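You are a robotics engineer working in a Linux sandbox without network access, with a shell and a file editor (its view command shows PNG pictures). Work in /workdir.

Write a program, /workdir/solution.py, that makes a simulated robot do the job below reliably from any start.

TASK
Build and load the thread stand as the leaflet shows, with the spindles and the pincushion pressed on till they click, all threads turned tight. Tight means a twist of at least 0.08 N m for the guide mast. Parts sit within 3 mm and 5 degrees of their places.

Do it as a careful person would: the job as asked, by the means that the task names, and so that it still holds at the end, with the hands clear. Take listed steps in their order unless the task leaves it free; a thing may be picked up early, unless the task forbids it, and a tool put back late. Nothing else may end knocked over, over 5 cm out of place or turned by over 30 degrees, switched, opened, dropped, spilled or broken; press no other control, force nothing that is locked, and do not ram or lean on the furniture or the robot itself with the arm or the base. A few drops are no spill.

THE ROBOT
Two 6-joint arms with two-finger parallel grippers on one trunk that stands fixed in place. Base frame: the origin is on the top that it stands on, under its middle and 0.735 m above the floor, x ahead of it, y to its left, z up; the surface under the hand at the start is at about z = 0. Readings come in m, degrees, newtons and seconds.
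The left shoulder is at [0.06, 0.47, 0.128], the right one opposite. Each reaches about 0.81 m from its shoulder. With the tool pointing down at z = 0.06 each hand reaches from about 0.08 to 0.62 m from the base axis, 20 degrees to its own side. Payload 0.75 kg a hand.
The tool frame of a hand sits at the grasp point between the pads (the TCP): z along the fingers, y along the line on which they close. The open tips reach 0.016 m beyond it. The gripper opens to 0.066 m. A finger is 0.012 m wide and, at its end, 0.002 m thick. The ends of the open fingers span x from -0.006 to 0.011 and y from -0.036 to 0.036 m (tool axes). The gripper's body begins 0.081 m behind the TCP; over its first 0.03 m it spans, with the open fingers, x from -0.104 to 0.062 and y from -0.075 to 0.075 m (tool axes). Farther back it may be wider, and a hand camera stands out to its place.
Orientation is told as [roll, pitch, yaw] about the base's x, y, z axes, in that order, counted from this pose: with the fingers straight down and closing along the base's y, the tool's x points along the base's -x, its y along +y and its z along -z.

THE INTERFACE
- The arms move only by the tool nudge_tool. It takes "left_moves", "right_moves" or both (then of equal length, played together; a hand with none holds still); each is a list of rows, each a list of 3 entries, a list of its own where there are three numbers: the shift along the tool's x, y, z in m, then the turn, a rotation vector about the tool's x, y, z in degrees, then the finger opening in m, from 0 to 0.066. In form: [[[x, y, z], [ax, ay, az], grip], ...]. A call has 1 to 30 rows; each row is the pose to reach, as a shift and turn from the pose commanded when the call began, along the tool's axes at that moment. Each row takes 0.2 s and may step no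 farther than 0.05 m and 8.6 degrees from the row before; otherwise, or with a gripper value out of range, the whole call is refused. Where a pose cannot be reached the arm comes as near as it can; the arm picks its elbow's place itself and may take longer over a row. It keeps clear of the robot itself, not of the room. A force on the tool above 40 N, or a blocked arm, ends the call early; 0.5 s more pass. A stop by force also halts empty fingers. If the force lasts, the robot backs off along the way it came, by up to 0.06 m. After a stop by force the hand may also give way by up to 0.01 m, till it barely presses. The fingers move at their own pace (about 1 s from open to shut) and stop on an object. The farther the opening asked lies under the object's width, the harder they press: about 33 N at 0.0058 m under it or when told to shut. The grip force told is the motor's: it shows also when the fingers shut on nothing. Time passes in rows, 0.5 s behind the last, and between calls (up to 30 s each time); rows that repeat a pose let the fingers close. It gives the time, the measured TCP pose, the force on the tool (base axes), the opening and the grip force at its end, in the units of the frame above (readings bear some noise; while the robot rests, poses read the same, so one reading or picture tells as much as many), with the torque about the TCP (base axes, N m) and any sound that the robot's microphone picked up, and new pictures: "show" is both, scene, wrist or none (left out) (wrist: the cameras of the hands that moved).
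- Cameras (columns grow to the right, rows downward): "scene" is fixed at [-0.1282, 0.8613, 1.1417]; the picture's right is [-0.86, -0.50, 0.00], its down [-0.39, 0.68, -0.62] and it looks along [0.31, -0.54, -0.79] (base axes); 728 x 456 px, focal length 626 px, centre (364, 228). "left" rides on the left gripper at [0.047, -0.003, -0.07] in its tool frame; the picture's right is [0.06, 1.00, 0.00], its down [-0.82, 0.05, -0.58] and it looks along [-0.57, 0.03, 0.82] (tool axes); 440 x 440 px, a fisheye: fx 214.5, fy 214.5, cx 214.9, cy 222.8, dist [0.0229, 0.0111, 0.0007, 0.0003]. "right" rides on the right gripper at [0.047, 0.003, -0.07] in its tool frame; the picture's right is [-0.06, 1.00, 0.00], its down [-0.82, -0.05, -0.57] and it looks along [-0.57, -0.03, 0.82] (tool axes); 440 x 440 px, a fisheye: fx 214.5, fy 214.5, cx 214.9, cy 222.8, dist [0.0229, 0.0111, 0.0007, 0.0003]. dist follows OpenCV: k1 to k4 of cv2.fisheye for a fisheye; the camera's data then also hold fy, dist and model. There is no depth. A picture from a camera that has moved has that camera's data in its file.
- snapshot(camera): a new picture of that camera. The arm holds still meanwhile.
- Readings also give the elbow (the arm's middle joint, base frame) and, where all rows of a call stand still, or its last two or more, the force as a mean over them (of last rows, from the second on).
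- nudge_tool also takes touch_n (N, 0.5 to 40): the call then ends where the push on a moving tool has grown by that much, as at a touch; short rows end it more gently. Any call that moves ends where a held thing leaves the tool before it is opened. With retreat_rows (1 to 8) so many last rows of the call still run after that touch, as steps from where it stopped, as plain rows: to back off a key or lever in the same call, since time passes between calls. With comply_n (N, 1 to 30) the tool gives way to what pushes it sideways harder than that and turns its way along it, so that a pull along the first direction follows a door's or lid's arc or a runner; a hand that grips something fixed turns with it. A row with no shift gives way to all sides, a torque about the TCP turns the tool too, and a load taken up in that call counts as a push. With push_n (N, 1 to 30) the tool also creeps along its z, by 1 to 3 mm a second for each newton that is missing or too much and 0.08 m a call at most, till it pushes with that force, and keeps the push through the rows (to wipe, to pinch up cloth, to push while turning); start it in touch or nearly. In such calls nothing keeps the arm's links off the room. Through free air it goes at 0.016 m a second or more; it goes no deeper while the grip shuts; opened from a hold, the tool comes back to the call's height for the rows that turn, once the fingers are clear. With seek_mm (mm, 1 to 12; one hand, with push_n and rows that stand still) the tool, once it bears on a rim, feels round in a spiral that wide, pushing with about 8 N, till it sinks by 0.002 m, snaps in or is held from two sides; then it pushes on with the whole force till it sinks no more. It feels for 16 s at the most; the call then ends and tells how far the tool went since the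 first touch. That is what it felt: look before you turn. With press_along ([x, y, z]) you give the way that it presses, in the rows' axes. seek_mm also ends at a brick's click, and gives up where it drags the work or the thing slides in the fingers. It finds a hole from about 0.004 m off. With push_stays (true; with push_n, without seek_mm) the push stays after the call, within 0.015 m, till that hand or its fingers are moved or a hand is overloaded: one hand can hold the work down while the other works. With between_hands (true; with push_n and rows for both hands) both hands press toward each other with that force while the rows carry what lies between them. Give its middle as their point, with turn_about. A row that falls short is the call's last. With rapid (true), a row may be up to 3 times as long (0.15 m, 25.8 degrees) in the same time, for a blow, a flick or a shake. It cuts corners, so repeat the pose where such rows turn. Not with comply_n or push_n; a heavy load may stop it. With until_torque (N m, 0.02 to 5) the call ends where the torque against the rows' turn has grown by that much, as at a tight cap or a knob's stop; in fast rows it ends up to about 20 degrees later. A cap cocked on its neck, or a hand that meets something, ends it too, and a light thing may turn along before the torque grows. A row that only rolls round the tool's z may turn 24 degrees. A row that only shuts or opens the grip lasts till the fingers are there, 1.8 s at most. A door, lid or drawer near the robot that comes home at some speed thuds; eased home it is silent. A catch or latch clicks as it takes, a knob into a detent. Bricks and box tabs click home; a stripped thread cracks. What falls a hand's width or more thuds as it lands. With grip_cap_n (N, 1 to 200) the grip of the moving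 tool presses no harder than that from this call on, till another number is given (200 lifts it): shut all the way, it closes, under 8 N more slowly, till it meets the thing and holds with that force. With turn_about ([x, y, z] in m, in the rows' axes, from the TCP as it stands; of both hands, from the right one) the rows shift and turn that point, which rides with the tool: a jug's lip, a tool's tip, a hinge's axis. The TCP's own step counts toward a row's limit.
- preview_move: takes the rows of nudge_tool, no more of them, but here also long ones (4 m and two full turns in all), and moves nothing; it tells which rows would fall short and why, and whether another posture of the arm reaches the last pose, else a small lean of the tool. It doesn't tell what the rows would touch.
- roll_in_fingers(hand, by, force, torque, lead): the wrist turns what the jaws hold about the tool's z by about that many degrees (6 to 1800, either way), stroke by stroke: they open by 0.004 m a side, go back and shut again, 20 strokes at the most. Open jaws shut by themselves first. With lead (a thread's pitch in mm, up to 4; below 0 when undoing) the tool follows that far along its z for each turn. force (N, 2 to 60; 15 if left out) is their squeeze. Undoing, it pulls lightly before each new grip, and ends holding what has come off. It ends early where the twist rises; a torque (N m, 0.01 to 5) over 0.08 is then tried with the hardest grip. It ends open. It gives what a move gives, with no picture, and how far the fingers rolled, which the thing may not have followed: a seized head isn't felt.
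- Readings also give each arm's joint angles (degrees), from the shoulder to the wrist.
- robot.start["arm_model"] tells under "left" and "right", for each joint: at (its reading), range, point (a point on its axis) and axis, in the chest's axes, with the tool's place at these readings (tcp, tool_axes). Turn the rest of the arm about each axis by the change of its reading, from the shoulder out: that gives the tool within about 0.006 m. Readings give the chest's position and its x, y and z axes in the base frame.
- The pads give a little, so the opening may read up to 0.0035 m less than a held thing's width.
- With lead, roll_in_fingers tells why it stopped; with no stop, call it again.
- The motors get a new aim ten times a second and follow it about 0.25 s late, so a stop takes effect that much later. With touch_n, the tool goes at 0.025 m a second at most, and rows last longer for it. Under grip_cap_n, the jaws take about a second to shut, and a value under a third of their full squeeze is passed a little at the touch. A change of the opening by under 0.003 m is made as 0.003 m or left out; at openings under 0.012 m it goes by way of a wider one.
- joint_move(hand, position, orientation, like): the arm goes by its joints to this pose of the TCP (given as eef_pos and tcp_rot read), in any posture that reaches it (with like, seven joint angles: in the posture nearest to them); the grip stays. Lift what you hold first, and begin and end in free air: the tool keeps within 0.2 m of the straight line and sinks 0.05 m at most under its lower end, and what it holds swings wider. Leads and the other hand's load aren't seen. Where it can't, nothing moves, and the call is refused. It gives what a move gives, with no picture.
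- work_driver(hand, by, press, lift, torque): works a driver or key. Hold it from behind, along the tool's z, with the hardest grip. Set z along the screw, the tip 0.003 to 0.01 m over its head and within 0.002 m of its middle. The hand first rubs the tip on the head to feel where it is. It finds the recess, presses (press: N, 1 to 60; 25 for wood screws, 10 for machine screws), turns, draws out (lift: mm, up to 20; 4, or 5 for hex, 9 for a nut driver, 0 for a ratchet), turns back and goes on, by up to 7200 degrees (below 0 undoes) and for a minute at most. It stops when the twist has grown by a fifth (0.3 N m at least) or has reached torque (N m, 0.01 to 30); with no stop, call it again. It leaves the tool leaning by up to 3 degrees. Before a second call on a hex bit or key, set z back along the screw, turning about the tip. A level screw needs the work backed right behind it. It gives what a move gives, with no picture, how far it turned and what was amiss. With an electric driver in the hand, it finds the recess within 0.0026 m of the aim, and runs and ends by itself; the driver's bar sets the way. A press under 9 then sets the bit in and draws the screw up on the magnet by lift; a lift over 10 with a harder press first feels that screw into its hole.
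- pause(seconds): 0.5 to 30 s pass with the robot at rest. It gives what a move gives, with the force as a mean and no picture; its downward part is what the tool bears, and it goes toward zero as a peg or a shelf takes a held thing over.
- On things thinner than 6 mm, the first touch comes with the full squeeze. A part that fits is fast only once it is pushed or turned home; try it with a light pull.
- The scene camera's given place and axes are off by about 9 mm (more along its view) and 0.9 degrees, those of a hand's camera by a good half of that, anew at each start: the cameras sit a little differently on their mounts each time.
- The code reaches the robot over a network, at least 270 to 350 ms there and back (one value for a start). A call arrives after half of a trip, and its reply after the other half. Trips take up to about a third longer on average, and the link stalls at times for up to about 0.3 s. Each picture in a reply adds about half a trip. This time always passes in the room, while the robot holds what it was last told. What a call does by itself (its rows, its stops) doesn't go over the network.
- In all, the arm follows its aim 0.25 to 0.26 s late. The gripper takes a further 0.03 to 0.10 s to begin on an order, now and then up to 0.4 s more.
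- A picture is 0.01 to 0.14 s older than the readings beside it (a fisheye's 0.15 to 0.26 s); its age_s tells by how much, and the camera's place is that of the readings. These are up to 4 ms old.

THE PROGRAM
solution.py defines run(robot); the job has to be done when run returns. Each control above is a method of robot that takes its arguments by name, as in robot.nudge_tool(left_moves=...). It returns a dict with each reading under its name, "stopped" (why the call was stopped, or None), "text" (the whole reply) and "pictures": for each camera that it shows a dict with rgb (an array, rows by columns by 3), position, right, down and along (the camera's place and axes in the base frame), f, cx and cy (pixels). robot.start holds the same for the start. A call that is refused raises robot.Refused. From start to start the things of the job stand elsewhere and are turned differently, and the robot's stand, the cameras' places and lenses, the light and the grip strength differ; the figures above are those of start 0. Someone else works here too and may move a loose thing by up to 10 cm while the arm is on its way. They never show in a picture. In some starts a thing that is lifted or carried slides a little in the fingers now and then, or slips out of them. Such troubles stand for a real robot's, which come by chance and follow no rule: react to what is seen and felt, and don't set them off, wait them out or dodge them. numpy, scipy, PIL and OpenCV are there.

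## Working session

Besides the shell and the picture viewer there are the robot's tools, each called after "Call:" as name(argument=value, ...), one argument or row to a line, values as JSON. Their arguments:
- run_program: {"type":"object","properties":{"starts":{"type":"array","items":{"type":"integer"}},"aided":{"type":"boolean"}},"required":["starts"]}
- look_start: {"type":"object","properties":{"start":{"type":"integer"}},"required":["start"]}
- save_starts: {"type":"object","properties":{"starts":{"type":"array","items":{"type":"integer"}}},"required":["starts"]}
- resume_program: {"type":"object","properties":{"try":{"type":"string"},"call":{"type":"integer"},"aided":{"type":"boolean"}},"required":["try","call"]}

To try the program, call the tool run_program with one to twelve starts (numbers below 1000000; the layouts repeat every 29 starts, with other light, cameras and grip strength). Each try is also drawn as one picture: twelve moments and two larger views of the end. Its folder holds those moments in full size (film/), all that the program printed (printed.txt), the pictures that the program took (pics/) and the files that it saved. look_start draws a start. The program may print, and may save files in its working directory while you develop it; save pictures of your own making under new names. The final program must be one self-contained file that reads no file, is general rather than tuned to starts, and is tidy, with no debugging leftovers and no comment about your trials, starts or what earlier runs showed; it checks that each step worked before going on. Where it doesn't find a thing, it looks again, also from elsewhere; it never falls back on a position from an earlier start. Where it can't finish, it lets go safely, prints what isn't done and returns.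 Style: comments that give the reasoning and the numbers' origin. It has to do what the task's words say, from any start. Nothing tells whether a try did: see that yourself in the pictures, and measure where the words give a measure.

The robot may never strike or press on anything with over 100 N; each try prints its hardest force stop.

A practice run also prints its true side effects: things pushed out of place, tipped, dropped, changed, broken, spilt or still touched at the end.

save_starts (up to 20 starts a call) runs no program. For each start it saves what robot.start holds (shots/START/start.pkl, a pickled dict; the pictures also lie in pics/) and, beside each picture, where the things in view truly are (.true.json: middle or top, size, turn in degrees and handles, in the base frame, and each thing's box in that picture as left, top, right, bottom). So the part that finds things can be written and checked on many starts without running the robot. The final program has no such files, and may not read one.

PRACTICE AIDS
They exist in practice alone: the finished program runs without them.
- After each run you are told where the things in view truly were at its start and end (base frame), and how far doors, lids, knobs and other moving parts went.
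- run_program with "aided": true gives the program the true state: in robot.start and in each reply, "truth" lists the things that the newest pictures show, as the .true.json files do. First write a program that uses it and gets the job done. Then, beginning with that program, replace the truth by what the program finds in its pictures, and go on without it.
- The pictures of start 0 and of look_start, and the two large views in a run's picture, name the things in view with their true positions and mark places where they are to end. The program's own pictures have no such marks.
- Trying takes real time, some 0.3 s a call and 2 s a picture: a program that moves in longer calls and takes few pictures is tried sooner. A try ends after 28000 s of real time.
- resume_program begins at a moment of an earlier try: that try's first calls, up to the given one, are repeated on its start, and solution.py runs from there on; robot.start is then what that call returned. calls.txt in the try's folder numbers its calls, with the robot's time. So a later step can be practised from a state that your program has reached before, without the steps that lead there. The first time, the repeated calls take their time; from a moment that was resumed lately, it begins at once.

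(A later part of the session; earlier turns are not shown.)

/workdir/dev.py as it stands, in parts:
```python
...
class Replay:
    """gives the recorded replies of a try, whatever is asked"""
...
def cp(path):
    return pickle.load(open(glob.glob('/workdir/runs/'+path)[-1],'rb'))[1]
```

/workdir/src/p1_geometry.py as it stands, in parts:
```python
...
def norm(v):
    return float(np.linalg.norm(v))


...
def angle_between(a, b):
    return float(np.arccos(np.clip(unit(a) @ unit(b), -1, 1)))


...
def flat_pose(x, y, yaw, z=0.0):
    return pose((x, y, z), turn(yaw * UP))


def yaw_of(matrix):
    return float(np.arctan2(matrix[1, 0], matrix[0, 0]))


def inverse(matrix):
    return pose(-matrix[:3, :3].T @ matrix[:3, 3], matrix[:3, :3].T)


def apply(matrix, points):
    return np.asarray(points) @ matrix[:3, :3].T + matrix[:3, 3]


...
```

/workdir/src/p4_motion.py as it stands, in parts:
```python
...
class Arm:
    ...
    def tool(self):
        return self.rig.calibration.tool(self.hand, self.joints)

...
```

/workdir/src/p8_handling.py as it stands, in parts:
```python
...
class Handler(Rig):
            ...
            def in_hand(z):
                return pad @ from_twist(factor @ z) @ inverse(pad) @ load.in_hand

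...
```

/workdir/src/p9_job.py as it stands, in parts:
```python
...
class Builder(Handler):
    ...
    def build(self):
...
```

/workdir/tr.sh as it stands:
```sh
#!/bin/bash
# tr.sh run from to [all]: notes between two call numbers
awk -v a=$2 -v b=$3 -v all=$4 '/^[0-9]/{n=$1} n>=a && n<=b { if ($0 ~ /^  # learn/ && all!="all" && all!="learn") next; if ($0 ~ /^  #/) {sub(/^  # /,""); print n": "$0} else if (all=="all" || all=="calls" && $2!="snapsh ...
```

```bash
cd /workdir && ./tr.sh 025_start4 79 430 | grep -v "checkpoint\|stroke\|STOP:stopped in row.*torque" | cut -c1-150
```

```text
80: slid [289.2 159.87] -104.98503479714124 True
80: fetch mast left 0.0/0.0
83: sight rack [-0.74 0.79 0. ] tilt 0 merit 0.89
85: sight rack [0.24 0.08 0. ] tilt 0 merit 0.86
86: pick mast left [-0.32 1.17 -0.68] [-0.32 1.17 -0.68] lean 0
89: in hand mast [1.35 0.02 -1.11 -0.21 -1.09 -0. ] [0.79 0.69] [97] foot [-0.66 0.43 121.48]
92: in hand mast [0.09 -0.03 -0.31 0.06 -0.13 0. ] [0.81 0.72] [97] foot [-0.82 0.29 121.16]
95: peck mast aim [0. 0. 0.] before [0.41 0.9 -0. ] at [1.35 3.14 -0. ] sunk -0.5
98: in hand mast [0.11 -0.02 -0.12 -0.03 -0.23 -0. ] [0.76 0.74] [97] foot [-1.16 0.33 121.03]
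101: peck mast aim [-0.21 -0.24 -0. ] before [-0.21 -0.01 -0. ] at [-1. -0.47 -0. ] sunk 4.0
101: down mast [0.15 0.43 -5.02] [2.3 0.2 11.2] []
127: twists [-0.07, -0.15, -0.17, -0.18]
130: seated mast [0.36 -0.32 -0.38] 0.67
130: fetch mast left 0.7/0.6
132: sight rack [-0.99 -1.58 0. ] tilt 0 merit 0.90
134: sight rack [0.35 -0.24 0. ] tilt 0 merit 0.89
135: pick mast left [0.32 1.35 1.93] [0.32 1.35 1.93] lean 0
138: in hand mast [-1.14 -0.02 2.36 -0.65 1.68 0. ] [0.61 0.53] [96] foot [1.4 1.21 121.33]
141: in hand mast [-0.04 -0.03 -0.09 0.05 -0.3 0. ] [0.46 0.43] [95] foot [0.77 1.09 121.23]
144: peck mast aim [0. 0. 0.] before [3.6 3.95 0. ] at [0.78 2.78 0. ] sunk -1.2
147: in hand mast [2.05 0.04 0.13 0.64 -5.34 0. ] [0.38 0.61] [94] foot [-7.48 -0.1 120.67]
150: peck mast aim [0. 0. 0.] before [0.99 0.9 -0. ] at [1.22 2.2 -0. ] sunk -1.1
153: in hand mast [0.17 -0.03 -0.32 -0.01 0.65 -0. ] [0.79 0.69] [96] foot [-6.06 -0.11 120.47]
156: peck mast aim [-0.13 -0.18 0. ] before [-1.04 0.62 -0. ] at [-0.82 0.94 0. ] sunk 3.4
156: down mast [0.56 -0.35 -5.63] [6.5 -11.2 2.7] []
182: twists [-0.05, -0.09, -0.18, -0.18]
185: seated mast [-0.08 0.16 -0.09] 0.75
185: fetch pincushion right 0.5/0.0
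188: sight pincushion [0.74 -0.52 0. ] tilt 0 merit 0.75
190: sight pincushion [0.3 -0.47 0. ] tilt 0 merit 0.70
191: pick pincushion right [-0.51 -0.15 -0.81] [-0.51 -0.15 -0.81] lean 20
194: in hand pincushion [-0.82 -0.01 2.32 -0. 3.7 -0. ] [0.76 0.69] [79] foot [10.27 -0.01 28.69]
197: in hand pincushion [0.04 -0.01 -0.22 0.03 0.46 -0. ] [0.72 0.63] [79] foot [10.46 -0.03 28.42]
200: peck pincushion aim [0. 0. 0.] before [0.52 -0.65 -0. ] at [0.83 0.82 -0. ] sunk 5.8
201: down pincushion [-0.39 -1.1 0.67] [0.2 0.1 5.5] []
202: press 6 0.7 [] None
203: press 10 0.8 [] None
204: press 15 2.4 ['snap'] None
208: seated pincushion [-0.19 0.01 -1.39] 0.72
208: fetch spindle left 0.1/0.1
211: sight rack [-0.02 1.92 0. ] tilt 0 merit 0.90
213: sight rack [0.27 0.13 0. ] tilt 0 merit 0.81
214: pick spindle left [-0.05 0.38 0.55] [-0.05 0.38 0.55] lean 0
217: in hand spindle [-0.27 0.09 -0.47 -0.05 -1.05 0. ] [0.86 0.75] [68] foot [1.46 0.15 77.57]
221: in hand spindle [0.11 0.01 0.19 0.03 -0.12 0. ] [0.71 0.66] [67] foot [1.42 0.13 77.76]
224: peck spindle aim [0. 0. 0.] before [0.14 0.16 0. ] at [-0.81 -0.61 -0. ] sunk 5.8
225: down spindle [-0.94 0.29 -0.25] [0.7 -0.3 12.2] ['snap']
229: seated spindle [-0.06 -0.95 0.09] 0.79
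229: fetch spindle left 0.0/0.0
232: sight rack [-0.84 -0.75 0. ] tilt 0 merit 0.90
234: sight rack [0.56 1.01 0. ] tilt 0 merit 0.81
235: pick spindle left [0.26 -0.35 -0.29] [0.26 -0.35 -0.29] lean 0
238: in hand spindle [-0.28 0.15 -0.15 0.17 -0.78 -0. ] [0.84 0.75] [68] foot [1.62 -0.06 78.12]
241: in hand spindle [0.2 -0.01 0.25 0.02 -0.23 -0. ] [0.79 0.68] [68] foot [1.56 -0.09 78.37]
244: peck spindle aim [0. 0. 0.] before [0.09 0.12 -0. ] at [-0.37 0.43 -0. ] sunk 5.6
245: down spindle [-1.09 -0.02 -0.64] [-5. 4.7 6.6] ['snap']
249: seated spindle [1.32 -0.23 -0.26] 0.75
249: fetch spindle left 0.3/0.1
251: sight rack [-1.59 -1.03 0. ] tilt 0 merit 0.90
253: sight rack [0.44 0.57 0. ] tilt 0 merit 0.85
254: pick spindle left [-0.23 1.42 -0.28] [-0.23 1.42 -0.28] lean 0
257: in hand spindle [0.11 0.23 -0.36 -0.36 -0.48 0. ] [0.77 0.68] [70] foot [2.48 0.65 77.94]
261: in hand spindle [0.06 -0.15 0.34 0.72 0.93 -0. ] [0.62 0.7 ] [68] foot [3.63 -0.34 78.28]
264: peck spindle aim [0. 0. 0.] before [0.47 -0.37 0. ] at [0.94 4.04 0. ] sunk 1.0
267: in hand spindle [0.08 0.01 0.72 0.1 -0.23 -0. ] [0.69 0.68] [68] foot [3.44 -0.45 79. ]
270: peck spindle aim [-0.35 0.23 -0. ] before [0.04 0.91 0. ] at [0.42 2.8 0. ] sunk 2.2
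273: in hand spindle [0.12 -0.01 0.26 0.06 -0.2 -0. ] [0.83 0.77] [65] foot [3.31 -0.53 79.27]
276: peck spindle aim [-0.6 -0.13 0. ] before [1.04 1.62 0. ] at [1.13 1.83 0. ] sunk 2.3
279: in hand spindle [0.21 -0. -0.09 0.03 -0.31 0. ] [0.82 0.79] [65] foot [3.15 -0.56 79.18]
282: peck spindle aim [-0.6 -0.13 0. ] before [-0.75 -0.55 0. ] at [0.92 1.18 0. ] sunk 2.5
285: in hand spindle [-0.06 0.04 -2.23 -0.19 -5.47 -0. ] [0.76 0.81] [63] foot [-3.45 -0.3 76.65]
288: peck spindle aim [-0.57 0.28 -0. ] before [-0.73 -0.8 0. ] at [0.13 3.82 0. ] sunk 0.5
291: in hand spindle [0.58 -0.04 0.03 0.12 -0.99 0. ] [0.85 0.75] [66] foot [-4. -0.47 76.57]
294: peck spindle aim [-0.64 0.47 0. ] before [1.28 -0.03 0. ] at [-0.15 6.53 0. ] sunk 1.0
297: in hand spindle [-3.53 0.21 1.33 -1.15 -9.06 -0. ] [0.51 0.7 ] [67] foot [-17.83 1.05 75.95]
300: peck spindle aim [-0.64 0.47 0. ] before [-0.59 0.2 0. ] at [-0.81 2.84 0. ] sunk 2.8
303: in hand spindle [1.1 0.11 -0.19 0.21 0.32 0. ] [0.74 0.75] [53] foot [-16.36 0.92 75.88]
306: peck spindle aim [-1.03 0.84 0. ] before [-0.87 -0.58 0. ] at [1.3 2.37 0. ] sunk 1.6
309: in hand spindle [0.85 -0.11 -0.95 0.06 -0.26 -0. ] [0.82 0.74] [57] foot [-15.8 0.74 74.84]
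312: peck spindle aim [-1.03 0.84 0. ] before [-0.28 0.24 0. ] at [-0.15 0.45 0. ] sunk 6.0
313: down spindle [-0.68 0.93 -0.75] [0.2 -1.5 6.7] []
314: press 6 0.1 [] None
315: press 10 0.5 [] None
316: press 15 3.0 ['snap'] None
320: seated spindle [0.6 0.04 0.54] 0.71
320: fetch cone holder left 0.3/0.2
323: sight cone holder [1.12 0.66 0. ] tilt 0 merit 0.73
325: sight cone holder [0.24 -0.15 0. ] tilt 0 merit 0.77
326: pick cone holder left [-1.29 0.24 -0.24] [-1.29 0.24 -0.24] lean 0
329: in hand cone holder [-0.3 0.07 0.33 0.06 3.69 0. ] [0.72 0.67] [70] foot [4.15 0.05 28.31]
332: in hand cone holder [0.14 -0.03 -0.31 0. -0.1 0. ] [0.84 0.74] [67] foot [4.26 0.02 28.01]
335: peck cone holder aim [0. 0. 0.] before [1.32 -1.08 -0. ] at [-0.46 2.1 -0. ] sunk 7.5
336: down cone holder [1.13 -0.76 2.22] [-2.4 1.6 7. ] ['pop']
340: seated cone holder [-0.82 0.48 2.74] 0.73
340: fetch cone holder left 0.2/0.2
343: sight cone holder [1. 0.16 0. ] tilt 0 merit 0.69
345: sight cone holder [-0.12 0.14 0. ] tilt 0 merit 0.73
346: pick cone holder left [0.23 0.21 1.22] [0.23 0.21 1.22] lean 0
349: in hand cone holder [0.02 0.09 -0.19 0.3 3.23 -0. ] [0.76 0.66] [72] foot [3.63 0.01 26.36]
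353: in hand cone holder [0.13 -0. -0.11 0.08 0.29 -0. ] [0.64 0.59] [72] foot [3.84 -0.01 26.24]
356: peck cone holder aim [0. 0. 0.] before [0.03 0.01 0. ] at [0.47 3.32 0. ] sunk 1.7
359: in hand cone holder [-0.38 -0.34 -1.1 -0.4 13.98 0. ] [0.26 0.45] [72] foot [7.14 -0.24 24.48]
362: peck cone holder aim [-0.27 0.03 -0. ] before [0.24 -0.3 0. ] at [2.27 3.93 0. ] sunk 0.3
365: in hand cone holder [0.8 -0.69 0.87 0.24 23.63 -0. ] [0.23 0.39] [72] foot [13.01 -0.99 22.54]
368: peck cone holder aim [-0.72 0.45 -0. ] before [0.21 0.16 0. ] at [0.02 1.31 0. ] sunk 3.9
371: in hand cone holder [0.34 0.04 -2.38 -0.19 10.62 0. ] [0.16 0.35] [71] foot [9.9 -0.16 21.1 ]
374: peck cone holder aim [-1. 0.18 -0. ] before [-0.16 0.78 0. ] at [-0.13 0.94 0. ] sunk 4.0
377: in hand cone holder [0.42 0.07 -2.63 -0.09 8.12 0. ] [0.15 0.36] [69] foot [9.43 -0.15 21.13]
380: peck cone holder aim [-1.18 -0.53 0. ] before [-1.65 -0.58 0. ] at [-0.54 0.38 0. ] sunk 4.6
381: down cone holder [-0.1 0.04 1.26] [-2.8 3.4 18.1] []
385: seated cone holder [-0.94 0.1 2.36] 0.79
385: fetch cone holder left 0.4/0.3
388: sight cone holder [0.28 0.72 0.06] tilt 20 merit 0.62
390: sight cone holder [0.09 0.44 -0.44] tilt 21 merit 0.67
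391: pick cone holder left [-0.13 1.51 0.36] [-0.13 1.51 0.36] lean 12
394: in hand cone holder [1.36 0.17 -1.58 -0.17 4.67 0. ] [0.46 0.45] [72] foot [7.02 0.22 25.05]
398: in hand cone holder [-0.14 -0.11 0.11 0.14 0.04 -0. ] [0.52 0.5 ] [76] foot [6.89 0.08 25.16]
401: peck cone holder aim [0. 0. 0.] before [0.74 0.3 0. ] at [-0.16 6.4 0. ] sunk 3.2
404: in hand cone holder [-4.45 -0.22 -0.51 0.25 -6.94 -0. ] [0.15 0.17] [71] foot [0.69 -0.2 25.01]
407: peck cone holder aim [-0.46 -0.09 0. ] before [-0.66 -0.29 0. ] at [2.17 1.67 0. ] sunk 5.0
408 {'left: 18} t846.9 [289.7 84.6 125. ] [-2.5, -19.1, -8.7] F[-0.7, 2.3, -1.1] T[-0.17, -0.12, -0.08] w0.0 f0 STOP:stopped in row 8 (left hand): the
408: TROUBLE the cone holder slipped out of the left hand
411: found cone holder [319.13 82.75 43.41] tilt 114 merit 0.69
411: fetch cone holder None inf/0.3
411: aside cone holder left [319.13 82.75 43.41] [450.77 133.78 34.07] 2.5
414: sight cone holder [0.82 -0.31 -4.45] tilt 115 merit 0.68
416: sight cone holder [0.08 -0.44 -1.06] tilt 114 merit 0.54
418: pick cone holder left [-0.12 0.75 -5.27] [-0.69 1.16 -5.02] lean 31
421: TROUBLE the fingers met 50 mm instead of the cone holder
421: fetch cone holder None inf/0.3
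421: aside cone holder left [320.03 82.01 37.9 ] [450.77 133.78 34.07] 2.6
423: sight cone holder [-0.48 -0.34 1.85] tilt 117 merit 0.73
425: sight cone holder [0.16 -0.6 0.49] tilt 100 merit 0.59
426: TROUBLE the cone holder lies otherwise than it seemed
426: fetch cone holder None inf/0.3
426: aside cone holder left [319.71 81.06 40.24] [450.77 133.78 34.07] 2.6
428: sight cone holder [-0.13 0.86 0.26] tilt 116 merit 0.70
429: TROUBLE the cone holder lies otherwise than it seemed
429: fetch cone holder None inf/0.3
429: TROUBLE no hand can move the cone holder
429: fetch cone holder None inf/0.3
429: TROUBLE no hand can move the cone holder
429: fetch cone holder None inf/0.3
429: TROUBLE no hand can move the cone holder
429: fetch cone holder None inf/0.3
429: TROUBLE no hand can move the cone holder
```

```bash
cd /workdir && grep "^336 " runs/025_start4/trace.txt | cut -c1-400; cat > t48.py <<'E'
from dev import *
import dev
run=sys.argv[1]; a,z=int(sys.argv[3]),int(sys.argv[4])
b=cp(f'{run}/cp_{sys.argv[2]}_*.pkl'); n0=int(glob.glob(f'runs/{run}/cp_{sys.argv[2]}_*.pkl')[-1].split('_')[-1][:-4])
b.robot=R=Replay(run,n0,z)
orig=Handler.sight_load
def sl(self,arm,view):
    orig(self,arm,view); t=arm.load
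    if R.n<a: return
    P=self.scene.plate.pose; T=self.truth
    est=view.tool@t.in_hand; foot=t.in_hand[:3,3]
    j=apply(view.tool,foot)-apply(arm.tool,foot)
    c=apply(est,t.kind.middle); base=[x for x in T if 'base' in x['name']][0]
    M=flat_pose(*base['centre'][:2],yaw_of(P),MAT_TOP)@inverse(P)
    tt=min(T,key=lambda x:norm(np.array(x['centre'])-apply(M,c)))
    print(R.n,t.kind.name[:7],'jit',(P[:3,:3].T@j*1e3).round(1),'est-true(tool)',(view.tool[:3,:3].T@(apply(M,c)-tt['centre'])*1e3).round(1),'tilt est %.0f true %s'%(angle_between(est[:3,2],UP)/DEG,tt['tilt']),'plate',(P[:2,3]*1e3).round(1),'%.2f'%(yaw_of(P)/DEG),base['centre'][:2],[x['tilt'] for x in T if 'spindle' in x['name']])
Handler.sight_load=sl
ol=Rig.look
def look(self,hand):
    self.truth=self.robot.L[0][3]['truth']; return ol(self,hand)
Rig.look=look
try: b.build()
except End: pass
E
python3 t48.py 025_start4 found 80 410
```

```text
336 nudge_tool {'left_moves': 17} t696.1 [317.9 219.5  49.6] [0.2, -5.7, -18.7] F[-2.4, 1.6, 7.0] T[-0.01, 0.07, -0.01] w19.0 f33  
89 mast jit [ 0.3 -0.3 -0.1] est-true(tool) [ 2.9 -0.  -0.7] tilt est 1 true 0 plate [289.2 159.7] -104.98 [0.296, 0.161] [0, 0, 0]
92 mast jit [ 0.9 -0.  -0.1] est-true(tool) [ 1.6  0.2 -1.7] tilt est 0 true 1 plate [289.1 159.6] -104.97 [0.296, 0.161] [0, 0, 0]
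98 mast jit [0.9 0.2 0.5] est-true(tool) [ 1.2  0.1 -1.3] tilt est 1 true 0 plate [289.  159.6] -104.96 [0.296, 0.161] [0, 0, 0]
138 mast jit [ 0.5 -0.4 -0.2] est-true(tool) [  0.9   0.6 -11.9] tilt est 2 true 1 plate [289.8 159.6] -105.40 [0.297, 0.161] [0, 0, 0]
141 mast jit [ 0.9 -0.3  0.2] est-true(tool) [ -1.5   0.9 -12.6] tilt est 1 true 2 plate [289.8 159.7] -105.44 [0.297, 0.161] [0, 0, 0]
147 mast jit [ 1.3 -0.1  0.2] est-true(tool) [-0.5  0.4 -1.1] tilt est 5 true 3 plate [289.9 159.7] -105.44 [0.297, 0.161] [0, 0, 0]
153 mast jit [ 0.8 -0.3  0.2] est-true(tool) [-0.5  1.5 -1.9] tilt est 1 true 3 plate [289.9 159.7] -105.44 [0.297, 0.161] [0, 0, 0]
194 pincush jit [ 0.1 -0.4 -0.1] est-true(tool) [  44.6   16.8 -105.2] tilt est 3 true 0 plate [290.7 159.2] -105.20 [0.297, 0.16] [0, 0, 0]
197 pincush jit [ 0.1 -0.8  0.8] est-true(tool) [25.9 89.  22. ] tilt est 0 true 0 plate [290.6 158.4] -105.20 [0.297, 0.16] [0, 0, 0]
217 spindle jit [0.5 0.1 0. ] est-true(tool) [ 2.   0.8 -0.7] tilt est 1 true 1 plate [290.8 158.8] -105.19 [0.297, 0.161] [1, 0, 0]
221 spindle jit [ 1.4 -0.4  0.1] est-true(tool) [-0.5 -0.9 -0.3] tilt est 0 true 1 plate [290.8 158.9] -105.19 [0.297, 0.161] [1, 0, 0]
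238 spindle jit [ 0.6  0.  -0.1] est-true(tool) [ 0.6  0.4 -0.1] tilt est 1 true 0 plate [290.9 159.6] -105.32 [0.298, 0.161] [0, 0, 0]
241 spindle jit [ 1.1 -0.2  0.3] est-true(tool) [-1.   0.7 -0. ] tilt est 0 true 0 plate [291.1 159.6] -105.28 [0.298, 0.161] [0, 0, 0]
257 spindle jit [ 0.8 -0.6 -0.2] est-true(tool) [ 1.8  0.9 -0.1] tilt est 0 true 0 plate [291.3 159.3] -105.38 [0.298, 0.161] [0, 0, 0]
261 spindle jit [ 0.2 -1.3 -0.2] est-true(tool) [ 1.1 -0.7  0.4] tilt est 1 true 0 plate [291.3 159.7] -105.34 [0.298, 0.161] [0, 0, 0]
267 spindle jit [ 0.4 -0.9  0.5] est-true(tool) [ 2.1 -0.7  1.7] tilt est 0 true 4 plate [291.3 159.8] -105.31 [0.298, 0.161] [0, 0, 4]
273 spindle jit [ 0.3 -1.2  0.6] est-true(tool) [ 2.4 -0.2  1.7] tilt est 1 true 4 plate [291.3 159.9] -105.29 [0.298, 0.161] [0, 0, 4]
279 spindle jit [ 0.3 -1.3  0.4] est-true(tool) [ 2.8 -0.8  2.1] tilt est 0 true 5 plate [291.3 160. ] -105.28 [0.298, 0.161] [0, 0, 5]
285 spindle jit [ 0.4 -1.2  0.5] est-true(tool) [0.4 0.1 0.3] tilt est 5 true 5 plate [291.3 160.1] -105.27 [0.298, 0.161] [0, 0, 5]
291 spindle jit [ 0.3 -1.3  0.4] est-true(tool) [ 1.9 -0.7 -0.4] tilt est 1 true 3 plate [291.3 160.1] -105.26 [0.298, 0.161] [0, 0, 3]
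297 spindle jit [-0.3 -1.7  0.5] est-true(tool) [-3.5 -0.2  2. ] tilt est 9 true 6 plate [291.3 160.2] -105.27 [0.298, 0.161] [0, 0, 6]
303 spindle jit [-0.3 -1.2  1. ] est-true(tool) [-2.3 -0.3  2.5] tilt est 0 true 2 plate [291.3 160.2] -105.26 [0.298, 0.161] [0, 0, 2]
309 spindle jit [-0.2 -1.5  0.4] est-true(tool) [ 0.5 -0.6  0.1] tilt est 1 true 0 plate [291.3 160.2] -105.25 [0.298, 0.161] [0, 0, 0]
329 cone ho jit [0.2 0.6 0.1] est-true(tool) [ 2.2 -0.2  1. ] tilt est 3 true 1 plate [292.1 158.6] -105.06 [0.298, 0.16] [0, 0, 0]
332 cone ho jit [ 0.4 -0.3  0.1] est-true(tool) [ 1.5  0.  -0.2] tilt est 0 true 4 plate [292.3 158.6] -105.04 [0.298, 0.16] [0, 0, 0]
349 cone ho jit [-0.4  0.   0. ] est-true(tool) [0.6 2.2 0.4] tilt est 3 true 0 plate [292.5 158.3] -104.81 [0.298, 0.16] [0, 0, 0]
353 cone ho jit [ 0.2 -0.2 -0.8] est-true(tool) [ 1.6 -0.3  0.4] tilt est 0 true 3 plate [292.6 158.2] -104.78 [0.298, 0.16] [0, 0, 0]
359 cone ho jit [ 0.8 -0.   0.2] est-true(tool) [ 3.5 -0.5 -2.1] tilt est 13 true 16 plate [292.6 158.2] -104.77 [0.298, 0.16] [0, 0, 0]
365 cone ho jit [ 0.8 -0.4  0.8] est-true(tool) [ 4.6 -0.  -3.9] tilt est 1 true 20 plate [292.6 158.2] -104.76 [0.298, 0.16] [0, 0, 0]
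371 cone ho jit [ 0.5 -0.2  0.4] est-true(tool) [ 3.9  0.2 -2.6] tilt est 1 true 18 plate [292.7 158.2] -104.74 [0.299, 0.16] [0, 0, 0]
377 cone ho jit [ 0.5 -0.6  0.4] est-true(tool) [ 3.1  0.2 -3.4] tilt est 1 true 17 plate [292.7 158.2] -104.73 [0.299, 0.16] [0, 0, 0]
394 cone ho jit [ 0.1 -0.7 -0.7] est-true(tool) [ 2.4  3.8 -1.9] tilt est 25 true 21 plate [293.7 158.4] -104.75 [0.299, 0.16] [0, 0, 0]
398 cone ho jit [ 0.6 -0.1  0.6] est-true(tool) [ 2.   0.2 -2.6] tilt est 0 true 4 plate [293.5 158.6] -104.79 [0.299, 0.16] [0, 0, 0]
404 cone ho jit [ 0.6 -0.4  0.8] est-true(tool) [ 4.9 -0.3 -5. ] tilt est 1 true 48 plate [293.5 158.7] -104.81 [0.299, 0.16] [0, 0, 3]
cone holder: the cone holder slipped out of the left hand
```

```bash
cd /workdir && wc -l src/*.py dev.py
```

```text
   153 src/p1_geometry.py
   233 src/p2_edges.py
    52 src/p2b_shapes.py
   149 src/p3_calibration.py
   149 src/p4_motion.py
   127 src/p5_parts.py
   280 src/p6_finding.py
   369 src/p7_planning.py
   303 src/p8_handling.py
   271 src/p9_job.py
   131 dev.py
  2217 total
```

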